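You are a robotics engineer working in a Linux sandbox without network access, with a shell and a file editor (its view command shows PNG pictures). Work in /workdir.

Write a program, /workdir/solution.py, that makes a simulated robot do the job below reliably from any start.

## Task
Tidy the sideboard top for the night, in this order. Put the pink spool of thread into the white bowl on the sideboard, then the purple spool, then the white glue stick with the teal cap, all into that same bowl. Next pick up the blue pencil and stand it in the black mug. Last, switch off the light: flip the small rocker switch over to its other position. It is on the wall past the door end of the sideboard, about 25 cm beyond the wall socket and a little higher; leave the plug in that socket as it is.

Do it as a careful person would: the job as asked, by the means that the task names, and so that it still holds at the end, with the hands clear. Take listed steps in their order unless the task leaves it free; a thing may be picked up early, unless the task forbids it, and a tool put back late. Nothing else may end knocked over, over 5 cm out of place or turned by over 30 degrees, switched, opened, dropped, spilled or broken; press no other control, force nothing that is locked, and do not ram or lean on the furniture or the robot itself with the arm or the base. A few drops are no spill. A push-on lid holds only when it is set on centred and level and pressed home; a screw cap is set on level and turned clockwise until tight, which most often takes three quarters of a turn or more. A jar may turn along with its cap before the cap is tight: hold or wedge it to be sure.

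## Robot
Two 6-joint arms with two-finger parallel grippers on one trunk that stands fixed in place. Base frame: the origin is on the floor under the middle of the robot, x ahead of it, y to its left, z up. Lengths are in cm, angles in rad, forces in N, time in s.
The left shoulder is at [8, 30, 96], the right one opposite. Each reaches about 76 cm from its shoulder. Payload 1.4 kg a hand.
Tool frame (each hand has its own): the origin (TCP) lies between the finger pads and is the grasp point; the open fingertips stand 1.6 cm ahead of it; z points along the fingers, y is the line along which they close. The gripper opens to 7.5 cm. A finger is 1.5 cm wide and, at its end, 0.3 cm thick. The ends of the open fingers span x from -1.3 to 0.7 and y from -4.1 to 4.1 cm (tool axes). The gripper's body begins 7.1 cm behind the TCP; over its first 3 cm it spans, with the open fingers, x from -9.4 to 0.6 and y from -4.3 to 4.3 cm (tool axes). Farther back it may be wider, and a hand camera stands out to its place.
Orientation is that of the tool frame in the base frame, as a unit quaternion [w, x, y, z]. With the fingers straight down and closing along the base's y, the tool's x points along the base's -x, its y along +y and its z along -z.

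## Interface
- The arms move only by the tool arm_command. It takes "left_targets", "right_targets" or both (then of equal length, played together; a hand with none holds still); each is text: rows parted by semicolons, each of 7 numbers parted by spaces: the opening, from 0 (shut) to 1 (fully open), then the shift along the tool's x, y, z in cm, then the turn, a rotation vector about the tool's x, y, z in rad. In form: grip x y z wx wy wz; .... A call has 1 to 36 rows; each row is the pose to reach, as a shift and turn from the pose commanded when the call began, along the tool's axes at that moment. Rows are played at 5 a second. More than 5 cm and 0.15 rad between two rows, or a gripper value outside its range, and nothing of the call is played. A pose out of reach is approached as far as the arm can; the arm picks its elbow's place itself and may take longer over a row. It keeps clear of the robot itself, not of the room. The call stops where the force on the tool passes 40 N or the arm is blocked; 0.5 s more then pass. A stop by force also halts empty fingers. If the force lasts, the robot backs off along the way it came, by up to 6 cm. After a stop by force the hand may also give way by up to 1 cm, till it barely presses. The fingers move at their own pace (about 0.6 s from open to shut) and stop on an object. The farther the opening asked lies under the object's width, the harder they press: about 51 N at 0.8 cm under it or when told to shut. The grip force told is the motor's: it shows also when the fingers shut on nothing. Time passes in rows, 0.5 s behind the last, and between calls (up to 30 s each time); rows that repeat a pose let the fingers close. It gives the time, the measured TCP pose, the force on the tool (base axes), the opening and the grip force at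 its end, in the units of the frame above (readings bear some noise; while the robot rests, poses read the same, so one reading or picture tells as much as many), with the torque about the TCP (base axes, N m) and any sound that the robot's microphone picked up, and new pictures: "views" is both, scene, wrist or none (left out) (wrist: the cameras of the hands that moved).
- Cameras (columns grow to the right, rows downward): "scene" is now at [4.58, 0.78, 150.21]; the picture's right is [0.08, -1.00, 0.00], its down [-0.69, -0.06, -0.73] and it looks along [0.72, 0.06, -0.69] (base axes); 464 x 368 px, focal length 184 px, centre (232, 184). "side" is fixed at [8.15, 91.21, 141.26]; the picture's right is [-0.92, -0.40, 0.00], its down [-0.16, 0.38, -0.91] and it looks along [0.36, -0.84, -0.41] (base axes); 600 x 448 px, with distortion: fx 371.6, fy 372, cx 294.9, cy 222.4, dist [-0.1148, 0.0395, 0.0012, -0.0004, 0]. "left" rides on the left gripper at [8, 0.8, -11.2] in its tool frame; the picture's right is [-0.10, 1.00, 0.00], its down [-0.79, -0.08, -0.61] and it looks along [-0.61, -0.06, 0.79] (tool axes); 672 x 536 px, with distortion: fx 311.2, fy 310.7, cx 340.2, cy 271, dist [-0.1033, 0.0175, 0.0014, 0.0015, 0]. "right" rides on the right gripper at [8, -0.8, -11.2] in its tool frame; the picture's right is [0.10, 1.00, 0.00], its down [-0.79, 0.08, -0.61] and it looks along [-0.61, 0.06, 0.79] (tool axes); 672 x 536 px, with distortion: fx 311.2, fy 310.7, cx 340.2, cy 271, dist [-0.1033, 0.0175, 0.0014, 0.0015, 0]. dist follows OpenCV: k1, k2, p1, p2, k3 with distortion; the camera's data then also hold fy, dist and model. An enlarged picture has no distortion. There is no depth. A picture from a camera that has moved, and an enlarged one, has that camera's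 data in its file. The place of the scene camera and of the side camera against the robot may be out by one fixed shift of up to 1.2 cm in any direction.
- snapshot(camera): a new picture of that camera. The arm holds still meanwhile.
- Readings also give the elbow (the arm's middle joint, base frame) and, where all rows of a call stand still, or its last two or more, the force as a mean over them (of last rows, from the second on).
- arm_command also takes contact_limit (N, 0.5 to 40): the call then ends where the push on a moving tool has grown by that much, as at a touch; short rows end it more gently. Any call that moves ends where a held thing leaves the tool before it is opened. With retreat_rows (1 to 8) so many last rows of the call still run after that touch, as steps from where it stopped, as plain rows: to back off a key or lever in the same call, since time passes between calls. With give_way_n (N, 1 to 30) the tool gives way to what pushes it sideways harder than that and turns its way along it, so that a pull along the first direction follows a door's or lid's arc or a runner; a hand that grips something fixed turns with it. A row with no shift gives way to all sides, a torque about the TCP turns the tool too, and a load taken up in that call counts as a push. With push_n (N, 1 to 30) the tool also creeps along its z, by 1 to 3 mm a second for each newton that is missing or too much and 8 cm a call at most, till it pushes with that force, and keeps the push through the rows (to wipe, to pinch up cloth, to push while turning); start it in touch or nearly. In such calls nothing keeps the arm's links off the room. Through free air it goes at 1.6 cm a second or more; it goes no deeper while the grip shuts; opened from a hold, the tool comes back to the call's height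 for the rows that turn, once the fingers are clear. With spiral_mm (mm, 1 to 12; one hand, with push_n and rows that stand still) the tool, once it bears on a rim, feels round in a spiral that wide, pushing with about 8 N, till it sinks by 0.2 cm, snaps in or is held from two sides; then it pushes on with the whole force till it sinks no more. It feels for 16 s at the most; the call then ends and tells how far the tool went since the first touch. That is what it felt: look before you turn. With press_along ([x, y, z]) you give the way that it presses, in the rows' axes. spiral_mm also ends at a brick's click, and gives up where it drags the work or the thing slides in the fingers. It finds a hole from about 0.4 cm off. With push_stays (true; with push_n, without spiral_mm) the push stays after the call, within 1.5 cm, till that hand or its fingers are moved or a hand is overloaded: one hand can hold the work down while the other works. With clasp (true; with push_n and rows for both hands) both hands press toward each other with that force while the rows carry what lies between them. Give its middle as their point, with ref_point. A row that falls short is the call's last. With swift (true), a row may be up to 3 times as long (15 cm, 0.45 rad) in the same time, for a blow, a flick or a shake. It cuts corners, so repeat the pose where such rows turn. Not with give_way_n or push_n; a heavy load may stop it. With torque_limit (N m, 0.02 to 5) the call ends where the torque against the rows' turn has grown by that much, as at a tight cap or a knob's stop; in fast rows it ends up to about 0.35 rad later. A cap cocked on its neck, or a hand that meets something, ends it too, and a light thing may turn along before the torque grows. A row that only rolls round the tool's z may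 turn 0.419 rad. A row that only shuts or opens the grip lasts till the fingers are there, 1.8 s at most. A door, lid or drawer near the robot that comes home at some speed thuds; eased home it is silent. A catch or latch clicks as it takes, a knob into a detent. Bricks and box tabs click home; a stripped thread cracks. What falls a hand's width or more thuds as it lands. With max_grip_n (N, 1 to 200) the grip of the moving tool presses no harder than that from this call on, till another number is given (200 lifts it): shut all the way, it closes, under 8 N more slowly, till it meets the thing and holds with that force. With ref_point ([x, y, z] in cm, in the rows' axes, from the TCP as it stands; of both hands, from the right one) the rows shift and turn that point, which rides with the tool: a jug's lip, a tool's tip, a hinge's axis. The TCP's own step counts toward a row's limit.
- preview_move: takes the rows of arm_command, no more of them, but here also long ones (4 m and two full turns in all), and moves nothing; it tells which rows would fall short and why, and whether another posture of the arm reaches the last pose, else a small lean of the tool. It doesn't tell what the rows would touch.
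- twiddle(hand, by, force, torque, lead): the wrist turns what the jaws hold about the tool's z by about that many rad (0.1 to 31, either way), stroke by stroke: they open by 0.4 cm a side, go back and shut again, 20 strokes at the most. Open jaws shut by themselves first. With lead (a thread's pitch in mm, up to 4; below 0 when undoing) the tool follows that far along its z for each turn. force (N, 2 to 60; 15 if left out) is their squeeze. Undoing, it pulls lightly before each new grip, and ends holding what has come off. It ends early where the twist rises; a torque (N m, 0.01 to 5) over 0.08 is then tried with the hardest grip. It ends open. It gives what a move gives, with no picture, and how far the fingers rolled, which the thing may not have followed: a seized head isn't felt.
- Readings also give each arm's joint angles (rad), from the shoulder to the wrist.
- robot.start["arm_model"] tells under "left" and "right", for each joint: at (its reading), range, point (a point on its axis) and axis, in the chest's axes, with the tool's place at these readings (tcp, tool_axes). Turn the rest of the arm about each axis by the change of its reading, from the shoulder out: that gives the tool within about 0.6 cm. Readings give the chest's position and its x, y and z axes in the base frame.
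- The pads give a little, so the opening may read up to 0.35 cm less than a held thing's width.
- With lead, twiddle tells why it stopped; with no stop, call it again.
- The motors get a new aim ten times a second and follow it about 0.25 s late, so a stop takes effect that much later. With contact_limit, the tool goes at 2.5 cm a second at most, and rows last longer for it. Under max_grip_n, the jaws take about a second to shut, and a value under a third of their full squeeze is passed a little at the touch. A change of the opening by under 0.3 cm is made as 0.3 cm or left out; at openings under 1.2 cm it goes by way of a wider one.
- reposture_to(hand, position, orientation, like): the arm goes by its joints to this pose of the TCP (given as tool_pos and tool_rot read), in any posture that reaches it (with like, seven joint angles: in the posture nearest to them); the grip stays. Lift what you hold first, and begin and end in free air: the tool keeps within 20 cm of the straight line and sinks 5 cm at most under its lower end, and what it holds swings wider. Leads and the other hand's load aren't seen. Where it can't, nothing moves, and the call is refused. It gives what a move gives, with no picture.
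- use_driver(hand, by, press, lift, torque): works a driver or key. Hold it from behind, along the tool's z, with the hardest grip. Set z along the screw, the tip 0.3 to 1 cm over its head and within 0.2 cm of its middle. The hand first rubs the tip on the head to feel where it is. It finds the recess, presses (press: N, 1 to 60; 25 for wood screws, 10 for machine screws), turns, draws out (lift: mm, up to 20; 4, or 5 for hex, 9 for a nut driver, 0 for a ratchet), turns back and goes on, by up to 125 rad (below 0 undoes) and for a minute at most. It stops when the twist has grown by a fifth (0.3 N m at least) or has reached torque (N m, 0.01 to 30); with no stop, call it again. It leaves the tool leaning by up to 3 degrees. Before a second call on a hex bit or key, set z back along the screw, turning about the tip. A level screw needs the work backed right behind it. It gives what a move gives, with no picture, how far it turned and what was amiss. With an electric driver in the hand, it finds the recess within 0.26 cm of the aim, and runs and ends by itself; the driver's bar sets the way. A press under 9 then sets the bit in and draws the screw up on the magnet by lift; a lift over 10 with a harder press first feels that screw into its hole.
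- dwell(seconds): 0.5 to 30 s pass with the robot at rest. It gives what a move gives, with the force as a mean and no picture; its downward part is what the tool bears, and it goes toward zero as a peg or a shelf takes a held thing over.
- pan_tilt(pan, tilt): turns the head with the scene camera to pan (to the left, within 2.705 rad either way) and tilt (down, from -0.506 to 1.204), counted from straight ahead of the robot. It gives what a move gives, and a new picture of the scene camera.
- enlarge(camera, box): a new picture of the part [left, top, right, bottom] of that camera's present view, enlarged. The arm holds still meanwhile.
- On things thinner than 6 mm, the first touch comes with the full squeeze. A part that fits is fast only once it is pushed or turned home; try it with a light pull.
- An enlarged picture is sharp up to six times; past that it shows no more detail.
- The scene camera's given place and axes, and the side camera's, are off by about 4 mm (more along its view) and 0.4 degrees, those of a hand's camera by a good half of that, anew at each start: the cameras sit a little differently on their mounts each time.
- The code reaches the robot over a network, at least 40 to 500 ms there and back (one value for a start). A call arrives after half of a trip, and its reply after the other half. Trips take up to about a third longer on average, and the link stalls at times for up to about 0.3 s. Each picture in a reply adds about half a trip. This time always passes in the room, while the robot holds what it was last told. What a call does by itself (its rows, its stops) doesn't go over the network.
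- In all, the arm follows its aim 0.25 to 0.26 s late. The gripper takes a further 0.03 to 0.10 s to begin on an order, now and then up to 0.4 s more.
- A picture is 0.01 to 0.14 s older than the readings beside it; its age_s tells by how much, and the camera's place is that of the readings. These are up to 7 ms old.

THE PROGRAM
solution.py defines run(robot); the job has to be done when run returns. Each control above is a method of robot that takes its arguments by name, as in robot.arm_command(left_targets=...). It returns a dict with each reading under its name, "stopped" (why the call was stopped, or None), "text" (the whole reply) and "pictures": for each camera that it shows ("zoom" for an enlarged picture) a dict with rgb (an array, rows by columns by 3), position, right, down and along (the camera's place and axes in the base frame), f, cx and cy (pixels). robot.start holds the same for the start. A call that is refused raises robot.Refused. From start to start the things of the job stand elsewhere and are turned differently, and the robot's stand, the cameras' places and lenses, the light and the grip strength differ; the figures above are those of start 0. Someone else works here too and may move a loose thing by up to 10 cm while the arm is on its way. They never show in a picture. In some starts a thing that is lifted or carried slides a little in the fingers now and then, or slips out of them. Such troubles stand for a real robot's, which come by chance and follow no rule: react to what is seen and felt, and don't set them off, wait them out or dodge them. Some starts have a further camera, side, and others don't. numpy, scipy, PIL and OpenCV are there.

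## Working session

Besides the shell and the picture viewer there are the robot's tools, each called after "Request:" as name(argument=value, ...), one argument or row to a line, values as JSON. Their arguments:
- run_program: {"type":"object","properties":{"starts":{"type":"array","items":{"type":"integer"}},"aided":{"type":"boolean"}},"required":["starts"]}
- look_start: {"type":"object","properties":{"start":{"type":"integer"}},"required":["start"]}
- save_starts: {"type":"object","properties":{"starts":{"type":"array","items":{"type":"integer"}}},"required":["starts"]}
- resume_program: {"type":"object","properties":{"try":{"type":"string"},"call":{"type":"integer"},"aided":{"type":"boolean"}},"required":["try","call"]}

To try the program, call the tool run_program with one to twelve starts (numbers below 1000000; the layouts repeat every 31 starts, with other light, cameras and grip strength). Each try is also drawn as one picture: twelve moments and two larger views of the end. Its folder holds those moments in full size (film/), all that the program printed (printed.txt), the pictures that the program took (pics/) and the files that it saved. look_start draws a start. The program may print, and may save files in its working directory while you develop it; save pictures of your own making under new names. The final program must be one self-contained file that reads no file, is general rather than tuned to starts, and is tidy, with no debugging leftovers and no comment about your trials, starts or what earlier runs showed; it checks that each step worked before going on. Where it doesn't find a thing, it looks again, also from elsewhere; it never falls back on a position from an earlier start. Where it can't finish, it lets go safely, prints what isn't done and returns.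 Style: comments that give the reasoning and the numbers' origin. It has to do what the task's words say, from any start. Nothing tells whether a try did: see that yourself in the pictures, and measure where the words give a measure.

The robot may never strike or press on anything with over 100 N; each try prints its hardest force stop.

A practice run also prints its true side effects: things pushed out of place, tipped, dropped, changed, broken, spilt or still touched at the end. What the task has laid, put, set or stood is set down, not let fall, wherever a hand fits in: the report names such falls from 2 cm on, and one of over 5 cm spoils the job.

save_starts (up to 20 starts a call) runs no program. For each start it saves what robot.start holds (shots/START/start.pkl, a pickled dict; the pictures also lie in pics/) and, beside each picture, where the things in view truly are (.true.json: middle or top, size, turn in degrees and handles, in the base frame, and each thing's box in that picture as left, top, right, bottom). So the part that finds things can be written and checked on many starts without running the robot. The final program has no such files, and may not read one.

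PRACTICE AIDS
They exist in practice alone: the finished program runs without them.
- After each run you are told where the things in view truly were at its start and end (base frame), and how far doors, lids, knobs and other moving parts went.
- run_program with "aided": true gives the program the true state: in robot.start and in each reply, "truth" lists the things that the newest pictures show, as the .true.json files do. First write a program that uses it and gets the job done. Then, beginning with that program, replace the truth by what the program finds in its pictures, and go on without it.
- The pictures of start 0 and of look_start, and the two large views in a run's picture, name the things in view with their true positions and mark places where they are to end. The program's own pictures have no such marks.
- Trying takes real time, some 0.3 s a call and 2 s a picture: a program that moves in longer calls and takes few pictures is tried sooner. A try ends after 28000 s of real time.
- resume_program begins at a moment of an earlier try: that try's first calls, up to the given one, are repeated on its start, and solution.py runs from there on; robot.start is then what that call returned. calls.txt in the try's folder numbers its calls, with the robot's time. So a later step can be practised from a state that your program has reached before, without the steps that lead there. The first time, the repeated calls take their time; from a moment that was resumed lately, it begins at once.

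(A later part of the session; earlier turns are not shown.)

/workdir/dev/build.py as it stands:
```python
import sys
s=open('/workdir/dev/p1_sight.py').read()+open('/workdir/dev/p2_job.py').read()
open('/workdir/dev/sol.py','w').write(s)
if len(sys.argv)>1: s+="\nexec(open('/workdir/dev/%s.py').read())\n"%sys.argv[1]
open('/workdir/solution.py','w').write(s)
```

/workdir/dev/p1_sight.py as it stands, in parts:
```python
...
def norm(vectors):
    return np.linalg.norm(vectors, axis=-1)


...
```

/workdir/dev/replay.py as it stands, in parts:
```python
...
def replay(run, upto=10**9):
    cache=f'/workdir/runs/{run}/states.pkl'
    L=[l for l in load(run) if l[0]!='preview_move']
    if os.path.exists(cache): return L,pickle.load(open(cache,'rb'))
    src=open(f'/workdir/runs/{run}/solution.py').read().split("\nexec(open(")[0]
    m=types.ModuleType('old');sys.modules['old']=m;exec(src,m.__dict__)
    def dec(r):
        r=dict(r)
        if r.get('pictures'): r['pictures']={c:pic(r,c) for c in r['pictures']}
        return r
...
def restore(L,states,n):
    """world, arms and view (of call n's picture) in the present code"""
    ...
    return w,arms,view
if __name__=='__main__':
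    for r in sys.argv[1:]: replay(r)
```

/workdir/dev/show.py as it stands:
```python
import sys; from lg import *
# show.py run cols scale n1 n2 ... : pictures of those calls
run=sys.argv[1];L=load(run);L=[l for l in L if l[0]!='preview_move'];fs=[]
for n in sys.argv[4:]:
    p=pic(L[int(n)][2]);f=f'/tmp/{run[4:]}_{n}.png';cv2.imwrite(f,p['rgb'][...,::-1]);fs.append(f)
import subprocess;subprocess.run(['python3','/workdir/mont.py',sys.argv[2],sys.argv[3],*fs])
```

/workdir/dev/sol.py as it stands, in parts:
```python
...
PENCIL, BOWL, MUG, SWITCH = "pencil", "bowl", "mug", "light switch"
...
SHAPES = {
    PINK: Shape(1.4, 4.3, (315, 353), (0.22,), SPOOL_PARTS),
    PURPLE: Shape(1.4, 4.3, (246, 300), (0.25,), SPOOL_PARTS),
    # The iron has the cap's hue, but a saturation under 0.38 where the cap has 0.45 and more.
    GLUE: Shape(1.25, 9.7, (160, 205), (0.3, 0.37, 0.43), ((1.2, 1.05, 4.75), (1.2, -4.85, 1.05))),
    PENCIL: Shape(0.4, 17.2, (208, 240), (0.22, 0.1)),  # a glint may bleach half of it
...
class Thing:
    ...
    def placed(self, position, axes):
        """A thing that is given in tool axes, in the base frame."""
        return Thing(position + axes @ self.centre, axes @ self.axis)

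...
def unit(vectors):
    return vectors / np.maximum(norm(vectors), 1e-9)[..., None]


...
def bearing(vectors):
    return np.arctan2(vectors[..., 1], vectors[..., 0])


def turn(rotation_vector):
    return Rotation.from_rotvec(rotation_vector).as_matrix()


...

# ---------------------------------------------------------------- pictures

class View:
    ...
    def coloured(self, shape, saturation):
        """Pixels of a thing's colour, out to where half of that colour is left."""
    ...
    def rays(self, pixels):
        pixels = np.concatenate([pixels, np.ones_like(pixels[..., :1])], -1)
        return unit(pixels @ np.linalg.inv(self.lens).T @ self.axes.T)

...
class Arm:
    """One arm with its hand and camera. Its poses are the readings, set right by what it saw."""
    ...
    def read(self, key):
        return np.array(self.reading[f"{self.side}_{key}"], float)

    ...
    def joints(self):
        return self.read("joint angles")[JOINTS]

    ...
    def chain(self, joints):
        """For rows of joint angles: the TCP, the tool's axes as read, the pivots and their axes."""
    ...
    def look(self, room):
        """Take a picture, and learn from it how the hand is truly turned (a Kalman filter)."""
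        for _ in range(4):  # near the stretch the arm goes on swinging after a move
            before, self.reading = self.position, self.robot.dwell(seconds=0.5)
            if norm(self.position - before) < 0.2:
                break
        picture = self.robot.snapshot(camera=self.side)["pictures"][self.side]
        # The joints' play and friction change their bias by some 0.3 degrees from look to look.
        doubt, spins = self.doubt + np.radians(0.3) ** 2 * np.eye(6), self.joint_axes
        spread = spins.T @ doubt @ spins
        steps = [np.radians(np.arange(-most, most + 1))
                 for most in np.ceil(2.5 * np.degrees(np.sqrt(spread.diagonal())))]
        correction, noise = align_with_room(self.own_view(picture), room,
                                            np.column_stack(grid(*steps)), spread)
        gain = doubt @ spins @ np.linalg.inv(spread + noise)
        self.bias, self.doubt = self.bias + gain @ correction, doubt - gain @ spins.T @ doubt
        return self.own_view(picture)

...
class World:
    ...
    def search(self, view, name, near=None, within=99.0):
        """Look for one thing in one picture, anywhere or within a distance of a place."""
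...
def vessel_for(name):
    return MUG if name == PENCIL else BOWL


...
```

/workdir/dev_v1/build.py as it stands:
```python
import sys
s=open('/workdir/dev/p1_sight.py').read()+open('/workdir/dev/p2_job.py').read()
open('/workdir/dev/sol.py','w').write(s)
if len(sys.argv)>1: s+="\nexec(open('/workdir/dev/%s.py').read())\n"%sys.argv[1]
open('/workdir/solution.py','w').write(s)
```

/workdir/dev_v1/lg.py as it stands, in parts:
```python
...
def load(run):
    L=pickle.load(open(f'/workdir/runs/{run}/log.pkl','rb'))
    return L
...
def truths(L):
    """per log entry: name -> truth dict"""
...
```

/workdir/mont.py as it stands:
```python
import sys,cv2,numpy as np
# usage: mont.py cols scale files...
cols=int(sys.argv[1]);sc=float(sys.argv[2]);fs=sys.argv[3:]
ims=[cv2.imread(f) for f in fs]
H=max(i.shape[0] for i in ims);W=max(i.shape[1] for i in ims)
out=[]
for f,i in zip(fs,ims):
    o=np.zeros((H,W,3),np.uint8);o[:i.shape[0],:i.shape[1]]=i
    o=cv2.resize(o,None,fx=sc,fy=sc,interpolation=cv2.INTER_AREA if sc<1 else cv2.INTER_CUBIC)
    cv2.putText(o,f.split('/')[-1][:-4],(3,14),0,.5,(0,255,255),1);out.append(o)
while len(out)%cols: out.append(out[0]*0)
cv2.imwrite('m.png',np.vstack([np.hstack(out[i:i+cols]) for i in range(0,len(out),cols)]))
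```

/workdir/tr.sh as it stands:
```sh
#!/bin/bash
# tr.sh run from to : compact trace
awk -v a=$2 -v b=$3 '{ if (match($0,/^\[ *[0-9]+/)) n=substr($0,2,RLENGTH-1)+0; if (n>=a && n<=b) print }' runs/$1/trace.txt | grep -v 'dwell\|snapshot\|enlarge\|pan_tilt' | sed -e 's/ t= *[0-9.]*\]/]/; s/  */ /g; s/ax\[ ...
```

```bash
cd /workdir && python3 dev/build.py shim && ./tr.sh 014_start45 153 171 | grep 'IH\|MOVED\|feel\|leave\|measure' | sed 's/F=\[[^]]*\]//' | cut -c1-130; echo;  ./tr.sh 014_start47 97 109 | grep 'IH\|MOVED\|feel\|leave\|measure\|regi' | sed 's/F=\[[^]]*\]//'| cut -c1-130; ./tr.sh 014_start47 83 90 | grep '^ '
```

```text
[153] l rows=8 pos=[38.49 26.16 87.54]  open=0.53 IH[-0.4 0.2 1. ] z[85.1, 86.9] 
[154] l rows=21 pos=[52.22 46.65 98.36]  open=0.53 IH[ 1. -1.1 1.9] z[88.1, 98.5] 
[156] measure mug: [53.25 48.75 85.75] s0.64 err[0.6 2.69 1.05] 
[157] l rows=14 pos=[ 54.01 50.26 105.89]  open=0.53 IH[3.3 0.2 2.8] z[90.7, 107.6] 
[159] measure mug: None 
[161] leave left [53.5 49.68 93.63] yt(5, 83) $0.21 
[162] l rows=3 pos=[ 53.83 50.27 104.52]  open=0.53 IH[3.3 0.1 2.8] z[89.4, 106.2] 
[163] l rows=5 pos=[ 53.65 50.24 102.57]  open=0.53 IH[3.2 0.2 2.8] z[87.4, 104.3] 
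[164] l rows=6 pos=[ 53.57 49.98 100.21]  open=0.53 IH[3.2 0.4 2.8] z[85.1, 101.9] 
[165] l rows=6 pos=[53.52 49.83 97.73]  open=0.53 IH[3.1 0.3 2.7] z[82.7, 99.5] 
[166] l rows=6 pos=[53.64 49.6 95.67]  open=0.53 IH[3.1 0.2 2.7] z[80.7, 97.6] 
[166] feel line=[53.5 49.68 93.63]
[167] l rows=4 pos=[53.64 49.74 95.58]  open=0.56 IH[3.1 0.1 2.7] z[80.7, 97.6] 
[168] l rows=4 pos=[53.75 49.63 95.52]  open=0.56 IH[3.1 0.2 2.7] z[80.6, 97.6] 
[169] l rows=4 pos=[53.73 49.7 95.7 ]  open=0.56 IH[3.2 0.2 2.6] z[80.7, 97.6] 
[169] feel ended -2.07 past 
[170] MOVED pencil [55.8, 48.6, 89.1] [52.0, 48.1, 87.9] z [80.7, 97.6] [80.5, 95.3] tilt 117
[170] MOVED mug [54.9, 46.5, 84.9] [54.3, 46.2, 84.7] z [79.5, 90.3] [80.0, 89.5] tilt 0

[ 98] MOVED glue stick [30.4, 10.9, 84.8] [30.1, 10.6, 84.8] z [80.0, 89.7] [80.0, 89.7] tilt 0
[ 99] l rows=8 pos=[29.43 11.26 92.21]  open=2.32 IH[ 0.4 -0.1 -0.3] z[86.0, 95.8] 
[100] l rows=11 pos=[41.37 20.07 95.45]  open=2.32 IH[ 0.4 -0.1 -0.5] z[89.4, 99.2] 
[102] measure bowl: [44.18 19.22 82.88] s0.85 err[ 0.08 0.02 -0.12] 
[102] register bowl moved=False offset=[-0.94 0.16 0.33] 
[102] leave left [41.44 20.31 86.71] yt(-16, 20) $0.04 
[103] l rows=4 pos=[41.56 20.24 94.68]  open=2.32 IH[ 0.3 -0.1 -0.4] z[88.5, 98.2] 
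[104] l rows=3 pos=[41.38 20.36 93.5 ]  open=2.32 IH[ 0.3 -0. -0.5] z[87.3, 97.0] 
[105] l rows=4 pos=[41.53 20.27 92.77]  open=2.32 IH[ 0.4 -0.1 -0.4] z[86.6, 96.3] 
[106] l rows=6 pos=[41.61 20.31 90.96]  open=2.32 IH[ 0.3 0. -0.4] z[84.8, 94.5] 
[107] MOVED pink spool [41.2, 18.5, 82.7] [41.9, 18.7, 82.9] z [80.5, 84.9] [80.2, 85.6] tilt 20
[107] l rows=6 pos=[42.85 20.43 90.72]  open=2.32 IH[ 0.3 0.1 -0.7] z[84.6, 94.5] 
[108] MOVED pink spool [41.9, 18.7, 82.9] [41.2, 18.2, 82.7] z [80.2, 85.6] [80.5, 84.9] tilt 3
[108] l rows=5 pos=[40.24 20.64 90.84]  open=2.32 IH[ 0.3 0.1 -0.4] z[84.6, 94.3] 
[109] l rows=16 pos=[36.65 15.14 96.45]  open=2.32 IH[ 0.4 -0. -0.5] z[90.1, 100.0] 
 bowl: [43.8 19.05 83.05] s0.89 err[-0.3 -0.15 0.05]
 mug: [49.95 44.1 84.75] s0.67 err[-0.59 -0.25 0.05]
 purple spool: [45.26 21.17 82.65] s0.75 err[-0.44 -0.23 0.05]
 glue stick: [29.95 10.75 84.85] s0.92 err[-0.45 -0.15 0.05]
 pencil: [32.94 36.64 80.4 ] ax[-0.37 0.93 -0. ] s1.00 err[-0.56 0.04 0. ] 
```

```bash
cd /workdir/dev && cat > t20.py <<'EOF'
# in-hand slide: true centre in the tool frame as read, over each carry
import glob,os
from lg import *
from scipy.spatial.transform import Rotation
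for d in sorted(glob.glob('/workdir/runs/01[1-9]_*')+glob.glob('/workdir/runs/02*')):
    if not os.path.exists(d+'/log.pkl'): continue
    L=load(os.path.basename(d));T=truths(L);out=[]
    for side in('left','right'):
        seq=[];name=None
        for i,(n,k,r) in enumerate(L):
            if n!='arm_command' or side+'_targets' not in k: continue
            shut=k[side+'_targets'].startswith('0.0000') and r[side+'_opening']>0.3
            if shut:
                p=np.array(r[side+'_tool_pos']);w,x,y,z=r[side+'_tool_rot'];R=Rotation.from_quat([x,y,z,w]).as_matrix()
                if name is None: name=min(('pink spool','purple spool','glue stick','pencil'),key=lambda q:np.linalg.norm(np.array(T[i][q]['centre'])-p))
                seq.append((i,(np.array(T[i][name]['centre'])-p)@R,r[side+'_finger_force'],r[side+'_opening']))
            elif seq:
                c=np.array([s[1] for s in seq]);j=np.linalg.norm(np.diff(c,axis=0),axis=1) if len(c)>1 else np.zeros(1)
                lo=min(s[2] for s in seq)
                if j.max()>0.6 or lo<30: out.append(f'{name}@{seq[min(j.argmax()+1,len(seq)-1)][0]} {np.round(c[min(j.argmax()+1,len(c)-1)]-c[j.argmax()],1)} gf{lo:.0f}')
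                seq=[];name=None
    if out: print(os.path.basename(d),'; '.join(out))
EOF
python3 t20.py
```

```text
011_start14 pink spool@25 [-0.7 -1.5  0.2] gf60; purple spool@55 [ 1.  -2.6 -1.5] gf60; pencil@161 [ 1.8 -1.3  0.6] gf60
011_start17 pink spool@25 [ 0.2 -0.6 -0.1] gf51
011_start18 pink spool@34 [-1.1 -0.9 -0.1] gf50; pencil@126 [1.4 0.4 0.2] gf49; purple spool@66 [ 1.  -0.3 -0.4] gf50; glue stick@95 [ 0.7 -0.9  0.1] gf49
011_start19 pink spool@38 [ 0.9 -0.3 -0. ] gf57; glue stick@100 [-0.4 -0.6  0.1] gf58; pencil@130 [ 1.1 -0.4  0. ] gf58
011_start9 purple spool@54 [-0.3 -0.6 -0. ] gf50; pencil@116 [0.8 0.4 0. ] gf51
012_start14 pink spool@30 [-0.6 -1.5  0.1] gf60; purple spool@63 [ 1.3 -2.7 -1.1] gf59; glue stick@96 [-0.5 -1.2  0.2] gf59; pencil@130 [ 2.2 -1.   0.7] gf59
012_start18 pink spool@30 [-0.8  1.4  0.8] gf50; purple spool@63 [-0.4 -1.2 -0.3] gf49; pencil@133 [ 1.3 -0.3  0.4] gf50; glue stick@98 [ 0.6 -0.8  0.1] gf50
012_start21 pink spool@30 [ 0.  -0.6 -0.1] gf58; purple spool@63 [-0.7 -0.4 -0.3] gf58
012_start22 pencil@209 [-0.7 -0.4 -0.6] gf57; purple spool@141 [ 2.4 -0.5  0.7] gf56
012_start23 pink spool@30 [ 0.6 -0.3 -0.2] gf60
012_start25 glue stick@96 [-0.6 -0.1 -0. ] gf55; pencil@130 [0.1 0.7 1.2] gf55
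012_start26 purple spool@68 [-0.3 -0.6 -0.5] gf57
013_start0 glue stick@95 [-0.2 -0.6 -0.2] gf50
013_start22 glue stick@99 [ 0.2  0.4 -0.4] gf57; pencil@133 [-0.7 -0.3 -0.5] gf56; pink spool@30 [-0.2 -0.6  0.2] gf57; purple spool@61 [-0.9 -1.8  1.7] gf57
013_start27 purple spool@64 [ 0.8 -0.6 -0.3] gf49; pencil@127 [0.8 0.2 0.1] gf49
013_start28 pencil@139 [0.9 0.4 1. ] gf58
013_start30 pink spool@30 [-0.4  0.7 -0. ] gf58; purple spool@63 [ 0.1 -1.2 -0.6] gf58; glue stick@94 [-0.2 -0.7 -0. ] gf58
014_start40 pencil@137 [0.9 0.3 0.1] gf51
014_start41 purple spool@67 [-0.6  0.7  1.3] gf58; pencil@139 [-1.9 -0.5 -0.9] gf57
014_start42 pencil@133 [-0.6 -0.3 -0.3] gf50
014_start43 pink spool@33 [-0.2 -0.6 -0. ] gf60; purple spool@69 [-0.5 -1.5 -0.2] gf60; glue stick@102 [ 1.3 -0.7 -0.3] gf59; pencil@141 [0.8 0.2 0.2] gf60
014_start45 pink spool@30 [-0.8 -1.7  0.1] gf60; purple spool@68 [-1.  -0.9  1.2] gf60; glue stick@100 [-0.7 -0.9  0.2] gf60; pencil@157 [2.5 1.  0.7] gf60
```

```bash
cd /workdir/dev && python3 - <<'EOF'
from lg import *
L=load('014_start45');T=truths(L)
for i in (153,157,163): print({k:v for k,v in T[i]['pencil'].items()})
EOF
cd ..; ./tr.sh 014_start45 153 161 | grep 'look\|regi\|travel\|meas' | cut -c1-140; python3 dev/show.py 014_start45 3 0.75 156 159 161
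```

```text
{'name': 'pencil', 'centre': [36.6, 20.4, 86.0], 'size': [17.2, 0.8, 0.8], 'yaw': -100.0, 'tilt': 20, 'foot_top_z': [85.1, 86.9]}
{'name': 'pencil', 'centre': [56.0, 49.1, 99.1], 'size': [17.2, 0.8, 0.8], 'yaw': -103.0, 'tilt': 91, 'foot_top_z': [90.7, 107.6]}
{'name': 'pencil', 'centre': [55.5, 49.0, 95.9], 'size': [17.2, 0.8, 0.8], 'yaw': -104.0, 'tilt': 91, 'foot_top_z': [87.4, 104.3]}
[153] travel left [52.41 46.86 97.8 ] yt(5, 30)
[156] look twist=[ 2.32 7.75 -2.6 ] bias=[-1. 2.7 2.7 2.7 -1. 0.8] yt(5, 31) 
[156] measure mug: [53.25 48.75 85.75] s0.64 err[0.6 2.69 1.05] 
[156] register mug moved=False offset=[ 1.22 -0.44 -1.64] 
[156] travel left [ 53.74 50.25 105.13] yt(5, 83)
[159] look twist=[-1.07 7. -4.8 ] bias=[-1.1 2.8 2.8 2.8 -1.1 0.5] yt(4, 83) 
[159] measure mug: None 
```

View /workdir/m.png

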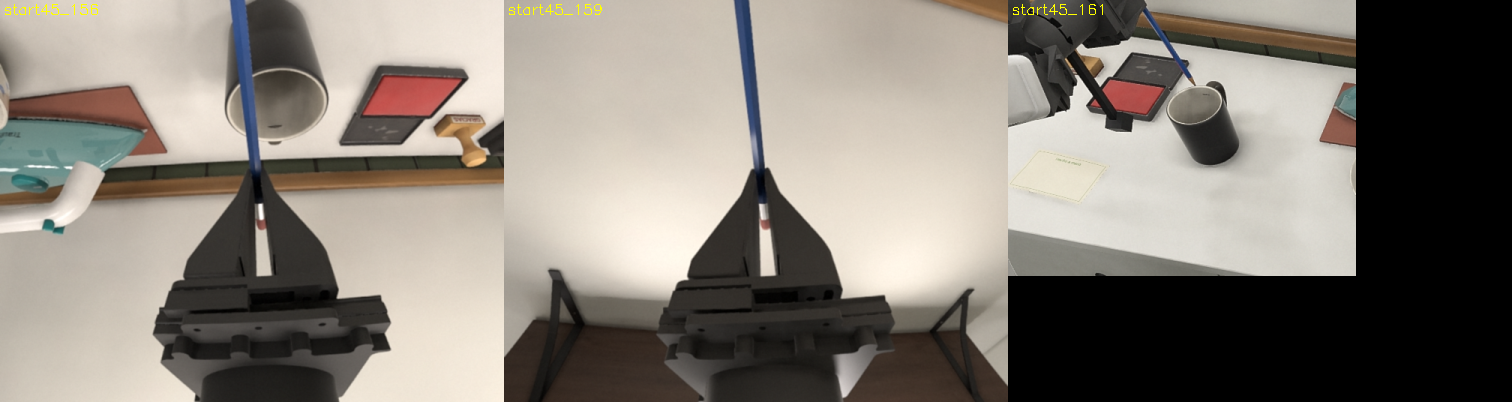

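```bash
cd /workdir/dev && cat > t21.py <<'EOF'
# error of the held thing against its vessel at the entry pose (true minus believed)
import sys,glob,os; from replay import *
import sol; from sol import *
np.set_printoptions(precision=1,suppress=True)
name=sys.argv[1]
for d in sorted(sum((glob.glob(f'/workdir/runs/{p}_*') for p in sys.argv[2:]),[])):
    run=os.path.basename(d)
    if os.path.exists(d+'/states.pkl') and 'twist' in next(iter(pickle.load(open(d+'/states.pkl','rb')).values()))['arms']['left']: os.remove(d+'/states.pkl')
    L,st=replay(run);T=truths(L);LL=[L[0]]+[(l[0],l[1],{}) for l in L[1:]]
    ns=[n for n in sorted(st) if L[n][0]=='snapshot' and any(a['held'] and a['held'][0]==name for a in st[n]['arms'].values())]
    if not ns: continue
    o=run[4:]
    for n in ns[-2:] if name==PENCIL else ns[-1:]:
        m=n+1
        while L[m][0]!='arm_command': m+=1
        w,arms,_=restore(LL,st,m-1);a=[a for a in arms.values() if a.held][0];v=vessel_for(name)
        b=a.held[1].placed(a.position,a.axes);t=T[n][name]
        e=(np.array(t['centre'])-T[n][v]['centre'])-(b.centre-w.things[v].centre)
        dz=t['foot_top_z'][1]-t['foot_top_z'][0];S=SHAPES[name];r=2*S.radius
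        lean=np.degrees(np.arccos(min(dz/np.hypot(S.length,r),1))+np.arctan2(r,S.length))
        o+=f" | {n} e{e}"+(f" lean {lean:.0f}/{np.degrees(np.arccos(abs(b.axis[2]))):.0f} yaw {t['yaw']%180:.0f}/{np.degrees(bearing(b.axis))%180:.0f}" if name==PENCIL else f' dz {dz:.1f}')
    print(o,flush=True)
EOF
time python3 t21.py pencil 012 013 014
```

```text
start14 | 132 e[-0.1 -1.1 -2.4] lean 29/29 yaw 16/16 | 135 e[ 1.3  0.2 -1.1] lean 14/13 yaw 114/114
start18 | 132 e[-0.3 -1.3 -0.9] lean 59/59 yaw 178/178 | 135 e[ 1.7  0.3 -1.3] lean 14/14 yaw 96/96
start21 | 134 e[-0.4 -0.  -0.9] lean 31/30 yaw 5/4 | 137 e[ 0.3 -0.2 -0.7] lean 14/14 yaw 102/101
start22 | 208 e[-0.  -1.3  1.5] lean 30/31 yaw 9/8 | 211 e[-0.2  0.1  1. ] lean 12/14 yaw 102/101
start23 | 155 e[-1.1  0.9  0. ] lean 28/29 yaw 172/172 | 158 e[-0.2 -0.   0.2] lean 12/13 yaw 82/81
start24 | 130 e[-0.2 -0.3 -1.2] lean 27/29 yaw 10/11 | 133 e[ 0.  -0.2 -0.9] lean 12/14 yaw 104/104
start25 | 132 e[-1.6 -0.1 -1.4] lean 28/30 yaw 16/15 | 135 e[-0.2 -0.1 -0.4] lean 12/14 yaw 108/107
start26 | 136 e[-0.5 -0.  -0.7] lean 40/40 yaw 4/4 | 139 e[ 0.4 -0.1 -0.8] lean 14/13 yaw 99/98
start0 | 130 e[ 0.6 -0.   0.7] lean 28/28 yaw 9/9 | 133 e[-0.4  0.1  0.9] lean 14/13 yaw 98/98
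start22 | 132 e[-0.1 -1.3  1.4] lean 30/30 yaw 8/8 | 135 e[-0.3  0.1  0.9] lean 12/14 yaw 99/100
start27 | 129 e[-0.2 -0.2 -0.7] lean 30/31 yaw 7/6 | 132 e[ 1.  -0.5 -0.5] lean 12/14 yaw 102/102
start28 | 141 e[-0.9  0.2 -1.9] lean 28/29 yaw 4/4 | 144 e[ 0.7 -0.3 -1. ] lean 12/14 yaw 98/98
start29 | 160 e[-0.4  0.6 -0.2] lean 69/69 yaw 12/11 | 163 e[ 0.   0.  -0.2] lean 15/16 yaw 133/132
start30 | 130 e[-0.2 -1.  -0.4] lean 30/30 yaw 3/4 | 133 e[ 0.6 -0.2 -0.5] lean 14/14 yaw 99/98
start5 | 144 e[-0.3 -0.  -0.8] lean 39/39 yaw 9/9 | 147 e[-0.  -0.1 -1. ] lean 14/14 yaw 97/100
start6 | 145 e[ 0.1 -0.9  0. ] lean 21/28 yaw 5/4 | 148 e[-0.1 -0.1  0.2] lean 14/14 yaw 110/88
start40 | 136 e[-0.2  0.1 -0.8] lean 60/60 yaw 178/178 | 139 e[ 0.5  0.1 -1.4] lean 14/14 yaw 89/89
start41 | 138 e[-0.3  0.6  0.4] lean 61/61 yaw 4/5 | 141 e[-1.7 -0.1  0.8] lean 14/14 yaw 96/97
start42 | 132 e[0.2 1.3 0.9] lean 29/30 yaw 4/4 | 135 e[-1.6  0.1  1.2] lean 14/13 yaw 102/102
start43 | 140 e[-0.9  0.3 -1.7] lean 28/29 yaw 7/7 | 143 e[-0.5 -0.2 -0.2] lean 12/14 yaw 95/96
start44 | 133 e[ 0.4 -0.5  0.6] lean 39/41 yaw 6/6 | 136 e[ 0.2 -0.2  0.3] lean 14/13 yaw 101/100
start45 | 156 e[ 0.3 -1.5 -1.5] lean 56/59 yaw 5/5 | 159 e[ 2.1  0.8 -1.8] lean 14/15 yaw 77/68
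start47 | 172 e[-0.4  0.1 -0.2] lean 30/30 yaw 19/19 | 175 e[ 0.2 -0.3 -0.3] lean 14/14 yaw 116/116
real	4m30.368s
user	4m27.781s
sys	0m9.221s
```

```bash
cd /workdir/dev && cat > t22.py <<'EOF'
# collect per run and arm: twist measurements, position errors, in-hand truth
import sys,glob,os,re; from replay import *
import sol; from sol import *
out={}
num=r'\[ *(\S+) +(\S+) +(\S+) *\]'
for d in sorted(sum((glob.glob(f'/workdir/runs/{p}_*') for p in sys.argv[1:]),[])):
    run=os.path.basename(d)
    if not os.path.exists(d+'/states.pkl'): continue
    L,st=replay(run);T=truths(L);tr=open(d+'/trace.txt').read().split('\n')
    D={s:dict(tw=[],pos=[],ih=[],start=L[0][2]) for s in('left','right')}
    for s in D: D[s]['start']={k:v for k,v in L[0][2].items() if k not in('pictures','truth')}
    last=None
    for l in tr:
        m=re.match(r'\[ *(\d+) t=',l)
        if not m: continue
        n=int(m[1])
        if 'look twist' in l and n in st:
            side=L[n][1]['camera'];a=st[n]['arms'][side];last=(side,a['reading'],a['offset'].copy(),a['bias'])
            D[side]['tw'].append((n,a['reading'],a['bias']))
        m=re.search(r'(?:measure \w+|size_up \w+ \w+): \[.*?s(\d\.\d\d) err'+num,l)
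        if m and last and float(m[1])>0.55:
            err=np.array([float(x) for x in m.groups()[1:]])
            if norm(err)<4: D[last[0]]['pos'].append((n,last[1],last[2]-err,last[3],'mug' if 'mug' in l else 'bowl' if 'bowl' in l else 'cyl'))
    carry=0;prev=None
    for n in sorted(st):
        h=[(s,a) for s,a in st[n]['arms'].items() if a['held']]
        if not h: prev=None;continue
        s,a=h[0]
        if prev is None: carry+=1;prev=1
        vis=L[n][2].get('truth') or [];vis=vis['things'] if isinstance(vis,dict) else vis
        t=T[n][a['held'][0]]
        if L[n][0]=='arm_command' and a['reading'][s+'_opening']>0.3 and a['reading'][s+'_finger_force']>30 and any(v['centre']==t['centre'] for v in vis):
            D[s]['ih'].append((n,a['reading'],carry,a['held'][0],a['held'][1][0],np.array(t['centre']),t['foot_top_z'][0]))
    out[run]=D
pickle.dump(out,open('drift.pkl','wb'))
print(len(out))
EOF
python3 t22.py 012 013 014; cat > t23.py <<'EOF'
import sys; from lg import *
from sol import *
from scipy.optimize import least_squares
np.set_printoptions(precision=1,suppress=True,linewidth=200)
O=pickle.load(open('drift.pkl','rb'))
def geo(a,r):
    a.reading=r;p,R,pv,sp=[x[0] for x in a.chain(a.joints[None])]
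    return a.read('tool_pos'),a.read_axes,sp,np.cross(sp,p-pv)
for run,D in O.items():
  for side,d in D.items():
    if len(d['pos'])<3: continue
    a=Arm(Rb(d['start']),side)
    TW=[(geo(a,r),b) for n,r,b in d['tw'][1:]];P=[(geo(a,r),e) for n,r,e,b,k in d['pos']]
    IH=[(geo(a,r),c,h,t) for n,r,c,nm,h,t,z in d['ih'] if z>81.2];cs=sorted({x[1] for x in IH})
    def res(x,parts=False):
        b,c0,c1,ih=x[:6],x[6:9],x[9:12],x[12:].reshape(-1,3)
        e=lambda g:b@g[3]+c0+g[1]@c1
        r1=np.array([np.degrees((b-bb)@g[2]) for g,bb in TW]);r2=np.array([e(g)-ee for g,ee in P])
        r3=np.array([g[0]+e(g)+turn(b@g[2])@g[1]@(h+ih[cs.index(c)])-t for g,c,h,t in IH])
        if parts: return [np.sqrt((r**2).mean()) for r in(r1,r2,r3)]
        return np.r_[r1.ravel()/.4,r2.ravel()/.3,r3.ravel()/.2,b/.1,c0/W0,c1/W1,ih.ravel()/.7]
    o=f'{run[4:]:8} {side[0]}'
    for W0,W1 in((1e-3,1e-3),(3,1e-3),(1e-3,3)):
        x=least_squares(res,np.zeros(12+3*len(cs)),method='lm').x
        o+=f' | b{np.degrees(x[:6])} c{x[6:9]+x[9:12]} '+'/'.join(f'{v:.2f}' for v in res(x,True)) if W1>1 or W0<1 else ' | '+'/'.join(f'{v:.2f}' for v in res(x,True))
    print(' '.join(o.split()))
EOF
python3 t23.py
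```

```text
24
start14 l | b[-2. 4.6 -5.2 9. -1.7 -0.7] c[0. 0. 0.] 0.36/0.73/0.28 | 0.19/0.19/0.11 | b[-1.8 4.1 -4.4 8.9 -1.6 -0.6] c[-0.6 0.3 0.3] 0.33/0.66/0.28
start18 l | b[-0.7 2.8 -3.6 5.2 -0.7 -1.7] c[ 0. 0. -0.] 0.40/0.45/0.22 | 0.20/0.26/0.11 | b[-0.5 3.2 -3.9 5.2 -0.7 -1.6] c[ 0.2 0.3 -0.4] 0.36/0.41/0.22
start18 r | b[-1. 2.9 -3.5 6.2 0.5 -3. ] c[ 0. -0. 0.] 0.49/0.47/0.16 | 0.22/0.35/0.12 | b[-0.3 1.4 -3.2 7.4 1. -2.7] c[-0. -0.9 1.1] 0.32/0.40/0.19
start21 l | b[-0.7 1.6 -1.6 2.7 -0.7 -1.5] c[0. 0. 0.] 0.37/0.27/0.11 | 0.21/0.10/0.07 | b[-0.2 1.8 -1.8 2.6 -0.5 -1.1] c[-0.2 0.5 -0. ] 0.29/0.25/0.12
start22 l | b[-0.3 -3.4 3.8 -3.5 -0.8 0.4] c[-0. -0. -0.] 0.27/0.46/0.14 | 0.27/0.15/0.09 | b[-0.8 -3.2 3.7 -3.7 -0.9 -0. ] c[ 0.1 -0.8 -0.3] 0.27/0.36/0.12
start22 r | b[-1.3 2.6 -3.5 5.2 -0.7 2.8] c[ 0. -0. -0.] 0.43/0.30/0.17 | 0.24/0.21/0.18 | b[-1.1 2.7 -3.4 4.9 -0.6 3. ] c[ 0.2 -0.3 -0.2] 0.38/0.29/0.17
start23 l | b[ 0.8 1. -0.7 0.9 1.8 -3.6] c[ 0. -0. 0.] 0.20/0.56/0.11 | 0.17/0.47/0.07 | b[ 0.9 0.5 -0.5 1.1 1.8 -3.5] c[-0.1 0.1 0.3] 0.22/0.54/0.12
start23 r | b[-0.5 1.9 -1.7 3.1 0.7 2.2] c[ 0. -0. -0.] 0.35/0.24/0.14 | 0.17/0.20/0.07 | b[-0.1 1.7 -2.2 3.7 0.9 2.4] c[ 0.4 -0.5 0.3] 0.26/0.19/0.14
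start24 l | b[ 1.3 0.2 0. -0.4 3.4 0.1] c[-0. -0. -0.] 0.14/0.23/0.08 | 0.10/0.15/0.06 | b[ 1.4 0.3 0.4 -0.8 3.5 0.2] c[-0.4 0.1 -0.2] 0.15/0.14/0.07
start25 l | b[-1.8 0.9 -1. 1.7 -4.1 0.8] c[ 0. 0. -0.] 0.28/0.26/0.11 | 0.29/0.21/0.08 | b[-1.8 1.1 -1.3 1.7 -4.1 0.8] c[ 0.2 -0.1 -0.1] 0.28/0.24/0.11
start25 r | b[-0.3 1.8 -2.4 5. 0.6 0.3] c[ 0. -0. 0.] 0.36/0.22/0.06 | 0.12/0.18/0.08 | b[ 0.8 1.7 -2. 4.6 1.5 0.8] c[-0.2 -1.2 -0.1] 0.13/0.18/0.09
start26 l | b[-0.6 0.3 -0.4 1.3 -1.1 -1.4] c[ 0. -0. -0.] 0.15/0.19/0.08 | 0.15/0.19/0.08 | b[-0.6 0.7 -0.6 1.1 -1.1 -1.4] c[ 0.1 0. -0.3] 0.15/0.14/0.08
start26 r | b[-0.2 -0.4 1.7 -0.8 -0.4 -0.6] c[ 0. -0. -0.] 0.28/0.21/0.07 | 0.17/0.18/0.06 | b[ 0.3 0.7 0.1 -0.3 -0.1 -0.4] c[ 0.5 -0.2 -0.6] 0.19/0.19/0.06
start0 l | b[ 0.4 0.5 -0.8 1.6 2.1 2. ] c[0. 0. 0.] 0.18/0.33/0.09 | 0.19/0.25/0.08 | b[ 0.6 0.4 -0.7 1.6 2.2 2.2] c[-0.2 0.2 0. ] 0.18/0.31/0.09
start22 l | b[-0.5 -3.7 4.1 -3.8 -1.2 0.4] c[-0. -0. -0.] 0.30/0.42/0.16 | 0.29/0.15/0.08 | b[-0.8 -3.3 3.9 -4. -1.2 0.1] c[ 0.2 -0.6 -0.4] 0.31/0.32/0.13
start22 r | b[-1.5 1.8 -1.7 4. -1.1 2.6] c[ 0. -0. 0.] 0.48/0.23/0.12 | 0.20/0.16/0.08 | b[-1.4 2. -1.1 3.2 -1. 2.7] c[-0.3 -0.2 -0.4] 0.45/0.20/0.13
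start27 l | b[-0.3 1.1 -1.6 3.4 1.1 3.9] c[ 0. 0. -0.] 0.31/0.26/0.10 | 0.19/0.20/0.08 | b[-0. 1.8 -1.8 2.9 1.2 4.1] c[ 0.1 0.4 -0.6] 0.25/0.21/0.09
start27 r | b[ 0.5 -1.6 2. -0.7 1.5 1.2] c[ 0. -0. -0.] 0.11/0.19/0.07 | 0.08/0.14/0.05 | b[ 0.3 -0. -0.2 -0.2 1.4 1.1] c[ 0.5 0.1 -0.6] 0.08/0.12/0.05
start28 l | b[-1.2 2.9 -3.8 5. -1.3 0. ] c[ 0. 0. -0.] 0.31/0.36/0.15 | 0.19/0.11/0.06 | b[-0.6 4.2 -4.7 4.6 -1. 0.6] c[ 0.3 0.7 -0.7] 0.20/0.34/0.14
start28 r | b[ 0.6 0.8 -0.8 1.3 2.8 0.5] c[ 0. -0. -0.] 0.16/0.25/0.08 | 0.14/0.25/0.08 | b[ 0.7 1.7 -1.3 0.9 2.8 0.5] c[-0.1 -0. -0.7] 0.15/0.16/0.07
start29 l | b[-0.6 -1.7 1.7 -1.1 -1.4 -0.8] c[ 0. 0. -0.] 0.21/0.31/0.10 | 0.21/0.25/0.09 | b[-0.5 -0.6 0.8 -1.2 -1.4 -0.8] c[ 0.6 0.2 -0.5] 0.21/0.19/0.08
start30 l | b[-0.6 1.9 -2.5 3.7 -0.3 -1.7] c[ 0. 0. -0.] 0.35/0.40/0.19 | 0.22/0.21/0.09 | b[-0.5 2.5 -2.6 3.3 -0.3 -1.6] c[ 0.3 0.2 -0.5] 0.33/0.34/0.19
start5 l | b[-0.6 -0.2 -0. 0.3 -1. 1.7] c[-0. 0. -0.] 0.22/0.35/0.07 | 0.20/0.33/0.08 | b[-0.3 -0.4 0.2 0.3 -0.9 1.9] c[-0.2 0.3 0. ] 0.20/0.31/0.07
start5 r | b[ 1.2 -1. 1.4 -2.3 2.7 3.5] c[-0. -0. -0.] 0.21/0.36/0.10 | 0.18/0.19/0.06 | b[ 0.8 0.4 0.4 -2.9 2.6 3.2] c[ 0.6 0.4 -0.8] 0.18/0.24/0.06
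start6 l | b[-0.8 -0.7 1. -0.8 -0.9 4.5] c[-0. 0. -0.] 0.20/0.19/0.08 | 0.19/0.15/0.07 | b[-0.7 -0.5 0.9 -1. -0.9 4.6] c[-0. 0.1 -0.2] 0.19/0.18/0.08
start6 r | b[ 0.5 -1.1 1.7 -1.5 1.1 -0.6] c[-0. 0. -0.] 0.12/0.17/0.10 | 0.09/0.09/0.07 | b[ 0.1 0.1 0.8 -1.7 0.9 -0.7] c[ 0.1 0.5 -0.7] 0.09/0.09/0.07
start40 l | b[-0.3 1.3 -1.6 2.2 -0.7 -2.4] c[ 0. 0. -0.] 0.18/0.34/0.15 | 0.17/0.22/0.07 | b[-0.1 2.2 -2.3 2. -0.6 -2.2] c[ 0.2 0.2 -0.7] 0.20/0.30/0.13
start40 r | b[ 0.7 0.5 -1.3 1.2 1.9 -1.8] c[ 0. 0. -0.] 0.29/0.19/0.08 | 0.29/0.19/0.08 | b[ 0.6 0.8 -1.3 0.9 1.8 -1.8] c[-0.1 0.2 -0.3] 0.29/0.18/0.08
start41 l | b[ 0.9 -4.8 6.1 -5.7 1.4 2.9] c[-0. -0. -0.] 0.27/0.60/0.33 | 0.16/0.19/0.08 | b[ 0.7 -4.8 5.8 -5.5 1.3 2.7] c[ 0.5 -0.6 0.2] 0.21/0.50/0.33
start41 r | b[ 0.1 -1.9 3. -3.4 0. 3. ] c[-0. -0. -0.] 0.13/0.21/0.12 | 0.12/0.17/0.04 | b[ 0.1 -0.2 0.7 -2.9 0. 3. ] c[ 0.5 0.3 -0.7] 0.12/0.18/0.06
start42 l | b[ 0.1 -1.6 2.2 -3.1 0.1 2.4] c[-0. -0. -0.] 0.30/0.31/0.13 | 0.26/0.28/0.08 | b[-0.3 -2.1 2.8 -3. -0.1 2.1] c[-0.4 -0.5 0.2] 0.25/0.28/0.13
start42 r | b[ 1.6 -1.7 1.9 -4.5 1.6 1.9] c[-0. 0. -0.] 0.21/0.50/0.21 | 0.16/0.12/0.06 | b[ 0.7 0. 0.1 -4.5 1.1 1.4] c[ 0.9 0.8 -1.1] 0.19/0.22/0.11
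start43 l | b[-1.2 2.9 -3.4 5.2 -0.6 -0.3] c[0. 0. 0.] 0.23/0.49/0.15 | 0.20/0.26/0.08 | b[-1.2 2.1 -3. 5.5 -0.6 -0.3] c[-0.4 0. 0.6] 0.23/0.43/0.14
start44 l | b[ 0.5 -0.1 0.1 0. 2.6 1.9] c[-0. -0. -0.] 0.19/0.17/0.07 | 0.19/0.16/0.07 | b[ 0.4 -0.1 0.3 -0.1 2.5 1.8] c[-0.2 -0.1 -0.1] 0.19/0.15/0.07
start44 r | b[ 0.6 -1.7 2.3 -1.5 1. 0.6] c[ 0. -0. -0.] 0.16/0.21/0.11 | 0.15/0.18/0.09 | b[ 0.9 0.3 0.6 -1.8 1.2 0.8] c[ 0.1 -0.1 -1.2] 0.14/0.13/0.07
start45 l | b[-1.8 5.2 -6.6 9.8 -1.3 0.1] c[0. 0. 0.] 0.22/0.84/0.38 | 0.22/0.24/0.12 | b[-1.2 4.6 -5.8 9.8 -1. 0.6] c[-1. 0.8 0.5] 0.20/0.67/0.36
start46 l | b[-0.2 -2. 3. -1.3 1.2 5.4] c[ 0. 0. -0.] 0.22/0.18/0.07 | 0.22/0.16/0.05 | b[ 0. -1.3 1.3 -0.3 1.3 5.6] c[0.5 0.2 0.1] 0.22/0.14/0.06
start47 l | b[-0. -1. 0.9 -0.5 0.5 0.1] c[ 0. 0. -0.] 0.28/0.27/0.09 | 0.28/0.27/0.08 | b[ 0.1 -0.5 0.7 -0.8 0.5 0.3] c[ 0.5 0.2 -0.4] 0.29/0.12/0.06
start47 r | b[-0.4 0.6 -0.4 1.9 -0.6 -2.4] c[ 0. -0. 0.] 0.24/0.15/0.05 | 0.15/0.08/0.06 | b[ 0.2 0.3 1.1 0.6 -0.1 -2.1] c[-0.5 -0.6 -0.3] 0.15/0.10/0.07
```

```bash
cd /workdir/dev && cat > t24.py <<'EOF'
import sys; from lg import *
from sol import *
from scipy.optimize import least_squares
np.set_printoptions(precision=2,suppress=True,linewidth=200)
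O=pickle.load(open('drift.pkl','rb'))
def geo(a,r):
    a.reading=r;p,R,pv,sp=[x[0] for x in a.chain(a.joints[None])]
    return a.read('tool_pos'),a.read_axes,sp,np.cross(sp,p-pv)
X=[];E=[]
for run,D in O.items():
  for side,d in D.items():
    if len(d['pos'])<3: continue
    a=Arm(Rb(d['start']),side);g0=geo(a,d['start'])
    TW=[(geo(a,r),b) for n,r,b in d['tw'][1:]];P=[(geo(a,r),e) for n,r,e,b,k in d['pos']]
    IH=[(geo(a,r),c,h,t,n,nm) for n,r,c,nm,h,t,z in d['ih'] if z>81.2];cs=sorted({x[1] for x in IH})
    def res(x,parts=False):
        b,c0,ih=x[:6],x[6:9],x[9:].reshape(-1,3)
        e=lambda g:b@(g[3]-g0[3])+c0
        r1=np.array([np.degrees((b-bb)@g[2]) for g,bb in TW]);r2=np.array([e(g)-ee for g,ee in P])
        r3=np.array([g[0]+e(g)+turn(b@g[2])@g[1]@(h+ih[cs.index(c)])-t for g,c,h,t,n,nm in IH])
        if parts: return r3,np.mean([e(g) for g,_ in P],0)
        return np.r_[r1.ravel()/.4,r2.ravel()/.3,r3.ravel()/.2,b/.1,c0/3,ih.ravel()/.7]
    x=least_squares(res,np.zeros(9+3*len(cs)),method='lm').x
    r3,em=res(x,True);j=norm(np.diff(r3,axis=0))*(np.diff([h[1] for h in IH])==0)
    for k in np.where(j>0.5)[0]: print(run,side,IH[k+1][4:],r3[k+1]-r3[k])
    for c,v in zip(cs,x[9:].reshape(-1,3)):
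        if abs(v).max()>0.8: print('   ih',run,side,[h[5] for h in IH if h[1]==c][0],v)
    if side=='left' or len(P)>4: X.append(np.r_[np.degrees(x[:6]),x[6:9]]);E.append(em)
X=np.array(X);print(len(X));print('mean',X.mean(0));print('rms',np.sqrt((X**2).mean(0)));print(np.corrcoef(X.T));print('e in work',np.mean(E,0),np.std(E,0))
EOF
python3 t24.py
```

```text
012_start14 left (30, 'pink spool') [ 0.14  0.42 -0.25]
012_start22 right (141, 'purple spool') [-0.03  0.6   0.97]
012_start22 right (145, 'purple spool') [-0.07 -0.2  -0.48]
012_start22 right (146, 'purple spool') [-0.28 -0.3  -0.5 ]
013_start29 left (106, 'glue stick') [0.38 0.34 0.11]
   ih 013_start29 left purple spool [ 0.7  -0.26 -1.07]
014_start45 left (30, 'pink spool') [ 0.04  0.45 -0.28]
014_start45 left (68, 'purple spool') [-0.36  0.46 -0.21]
29
mean [-0.05 -0.07  0.16  1.3   0.17  1.1  -0.21  0.02  0.05]
rms [0.54 0.89 0.91 3.38 1.56 2.43 0.28 0.27 0.15]
[[ 1.   -0.03  0.05 -0.22  0.88  0.12  0.34 -0.1  -0.29]
 [-0.03  1.   -0.77  0.07  0.06  0.38  0.45 -0.6  -0.06]
 [ 0.05 -0.77  1.   -0.09  0.   -0.28 -0.4   0.47 -0.07]
 [-0.22  0.07 -0.09  1.   -0.23 -0.14 -0.33 -0.11  0.16]
 [ 0.88  0.06  0.   -0.23  1.    0.16  0.3  -0.11 -0.24]
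 [ 0.12  0.38 -0.28 -0.14  0.16  1.    0.09 -0.12 -0.07]
 [ 0.34  0.45 -0.4  -0.33  0.3   0.09  1.   -0.43 -0.31]
 [-0.1  -0.6   0.47 -0.11 -0.11 -0.12 -0.43  1.    0.27]
 [-0.29 -0.06 -0.07  0.16 -0.24 -0.07 -0.31  0.27  1.  ]]
e in work [-0.08  0.22 -0.33] [0.3  0.75 0.7 ]
```

```bash
cd /workdir/dev && cat > t25.py <<'EOF'
import sys; from lg import *
from sol import *
np.set_printoptions(precision=2,suppress=True,linewidth=200)
O=pickle.load(open('drift.pkl','rb'))
def geo(a,r):
    a.reading=r;p,R,pv,sp=[x[0] for x in a.chain(a.joints[None])]
    return a.read('tool_pos'),a.read_axes,sp,np.cross(sp,p-pv)
for mode,prior in (('const',None),('twist',[.6,.9,.9,3.5,1.7,2.6]),('twist',[.6,.5,.5,3.5,1.7,2.6]),('full',[.6,.9,.9,3.5,1.7,2.6])):
  first=[];inn=[];pen=[]
  for run,D in O.items():
    for side,d in D.items():
      if not d['pos']: continue
      a=Arm(Rb(d['start']),side);g0=geo(a,d['start'])
      ev=sorted([(n,0,r,b) for n,r,b in d['tw']]+[(n,1,r,e) for n,r,e,b,k in d['pos']]+[(x[0],2,x[1],x[2:]) for x in d['ih'] if x[3]=='pencil' and x[6]>81.2],key=lambda x:x[:2])
      x=np.zeros(9);P=np.diag(np.r_[np.radians(prior or [.7,2.2,2.2,2.2,1.5,3.]),1,1,1]**2);k=0;ih0=None;last=None
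      for n,kind,r,v in ev:
        g=geo(a,r);Hp=np.c_[(g[3]-g0[3]).T*(mode!='const'),np.eye(3)]
        if kind==0:
            P=P+np.diag(np.r_[np.radians([.3]*6),0,0,0]**2)*(1 if mode!='full' else .3);H=np.c_[g[2].T,np.zeros((3,3))]
            K=P@H.T@np.linalg.inv(H@P@H.T+np.radians(.2)**2*np.eye(3));x=x+K@(v@g[2]-H@x);P=P-K@H@P
        elif kind==1:
            i=v-Hp@x;(inn if k else first).append(i);k+=1
            if mode=='full':
                P=P+np.diag([0]*6+[.3**2]*3);K=P@Hp.T@np.linalg.inv(Hp@P@Hp.T+1e-4*np.eye(3));x=x+K@i;P=P-K@Hp@P
            else: x[6:]+=i
        else:
            c,nm,h,t,z=v;res=t-(g[0]+Hp@x+turn(x[:6]@g[2])@g[1]@h)
            if 86<z<93 and g[1][2,2]>-0.6: last=res
      if last is not None: pen.append(last)
  f=lambda A:f'rms{np.sqrt((np.array(A)**2).mean(0))} max{abs(np.array(A)).max(0)}'
  print(mode,'first',f(first),'| next',f(inn),'| pencil',f(pen),len(pen))
EOF
python3 t25.py
```

```text
const first rms[0.34 0.77 0.85] max[0.7  1.59 1.97] | next rms[0.46 0.63 0.42] max[2.02 2.69 1.56] | pencil rms[0.86 0.26 0.84] max[2.06 0.84 1.78] 23
twist first rms[0.55 0.31 0.28] max[1.14 0.64 0.56] | next rms[0.38 0.34 0.32] max[2.27 1.2  1.5 ] | pencil rms[0.45 0.18 0.55] max[1.25 0.49 1.2 ] 23
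twist first rms[0.55 0.3  0.29] max[1.12 0.64 0.56] | next rms[0.38 0.34 0.31] max[2.27 1.16 1.48] | pencil rms[0.45 0.18 0.55] max[1.22 0.5  1.21] 23
full first rms[0.56 0.31 0.28] max[1.13 0.64 0.59] | next rms[0.37 0.33 0.3 ] max[2.18 1.17 1.33] | pencil rms[0.42 0.19 0.54] max[1.02 0.45 1.16] 23
```

```bash
cd /workdir/dev && cat > t26.py <<'EOF'
import sys,glob,os; from replay import *
from sol import *
np.set_printoptions(precision=2,suppress=True)
def pencil_edges(view):
    mask = view.coloured(SHAPES[PENCIL], min(SHAPES[PENCIL].saturations)).astype(np.uint8)
    outlines = cv2.findContours(mask, cv2.RETR_EXTERNAL, cv2.CHAIN_APPROX_NONE)[0]
    blob = cv2.drawContours(np.zeros_like(mask), [max(outlines, key=cv2.contourArea)], 0, 1, -1)
    blob[view.raw_size[1]//16+4::-1]=0
    rows = np.flatnonzero(blob.any(1))[8:-LOW]
    steep = norm(cv2.Sobel(np.log(view.rgb.astype(np.float32)+OFF), -1, 1, 0))
    normals=[];q=[]
    for ends in (blob[rows].argmax(1), blob.shape[1] - 1 - blob[rows, ::-1].argmax(1)):
        line=np.polyval(theil(rows,ends),rows)
        columns = np.round(line).astype(int)[:, None] + np.arange(-3, 4)
        weights = steep[rows[:, None], columns]
        weights = (weights - 0.5*weights.max(1,keepdims=True)).clip(0)+1e-9
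        edge = (weights * columns).sum(1) / weights.sum(1)
        c=theil(rows,edge);q.append(np.median(abs(edge-np.polyval(c,rows))))
        normals.append(np.cross(*view.rays(np.column_stack([np.polyval(c,rows),rows])[[0,-1]])))
    return unit(np.cross(*normals)),len(rows),max(q)
from scipy.stats import theilslopes
def theil(x,y): return theilslopes(y,x,method='joint')[:2]
if __name__=='__main__':
  S=[]
  for d in sorted(glob.glob('/workdir/runs/01[234]_*')):
    run=os.path.basename(d);L,st=replay(run);LL=L
    ns=[n for n in sorted(st) if L[n][0]=='snapshot' and any(a['held'] and a['held'][0]==PENCIL for a in st[n]['arms'].values())]
    for n in ns[-2:]:
        w,arms,v=restore(L,st,n);a=[a for a in arms.values() if a.held][0];S.append((run,n,v,a.axes,a.held[1].axis))
  pickle.dump(S,open('held.pkl','wb'))
EOF
python3 t26.py && cat > t27.py <<'EOF'
import t26; from t26 import *
S=pickle.load(open('held.pkl','rb'))
for t26.OFF,t26.LOW in((25,14),(200,14),(200,30)):
  E=[]
  for run,n,v,R,ax in S:
    d,k,q=pencil_edges(v);d=d@R;d*=np.sign(d@ax);E.append((np.degrees(np.cross(ax,d)[1]),np.degrees(d[1]),k,q))
  E=np.array(E);print(t26.OFF,t26.LOW);print(' sight',np.round(E[::2,0]).astype(int));print(' entry',np.round(E[1::2,0]).astype(int));print(' q',E[:,3].max(),E[:,2].min(),abs(E[:,1]).max())
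print([s[0][9:] for s in S[::2]])
EOF
python3 t27.py
```

```text
25 14
 sight [ 8  9  9 16 18 14 17 12 12 15 19 11  9  9 20  4 11 10 11 16  8 12 19]
 entry [ 3  1 -1  2  4  1  3 -1  0  5  1  2  4  0  4 -5  3 -6  5  6  1 -2 -4]
 q 0.5935537589625994 206.0 1.3634278932872097
200 14
 sight [ 6  8  6 12 16 11 13  9  7 11 16  8  6  7 15  1  8  8  7 13  6  9 14]
 entry [ 0  1 -2  1  5  2  2  0  0  4  1  2  3  1  3 -6  3 -3  5  6  1 -2 -3]
 q 0.4877069934754559 206.0 1.2035117968143214
200 30
 sight [ 5  8  5 11 20  9 11  8  6 10 19  7  7  7 14  1  9 11  8 13  6 11 17]
 entry [-1  0 -2  1  5  2  2 -1 -2  3  1  2  2  1  3 -6  2 -3  5  3  1 -2 -3]
 q 0.7567652308684671 190.0 1.511529354186587
['14', '18', '21', '22', '23', '24', '25', '26', '0', '22', '27', '28', '29', '30', '5', '6', '40', '41', '42', '43', '44', '45', '47']
```

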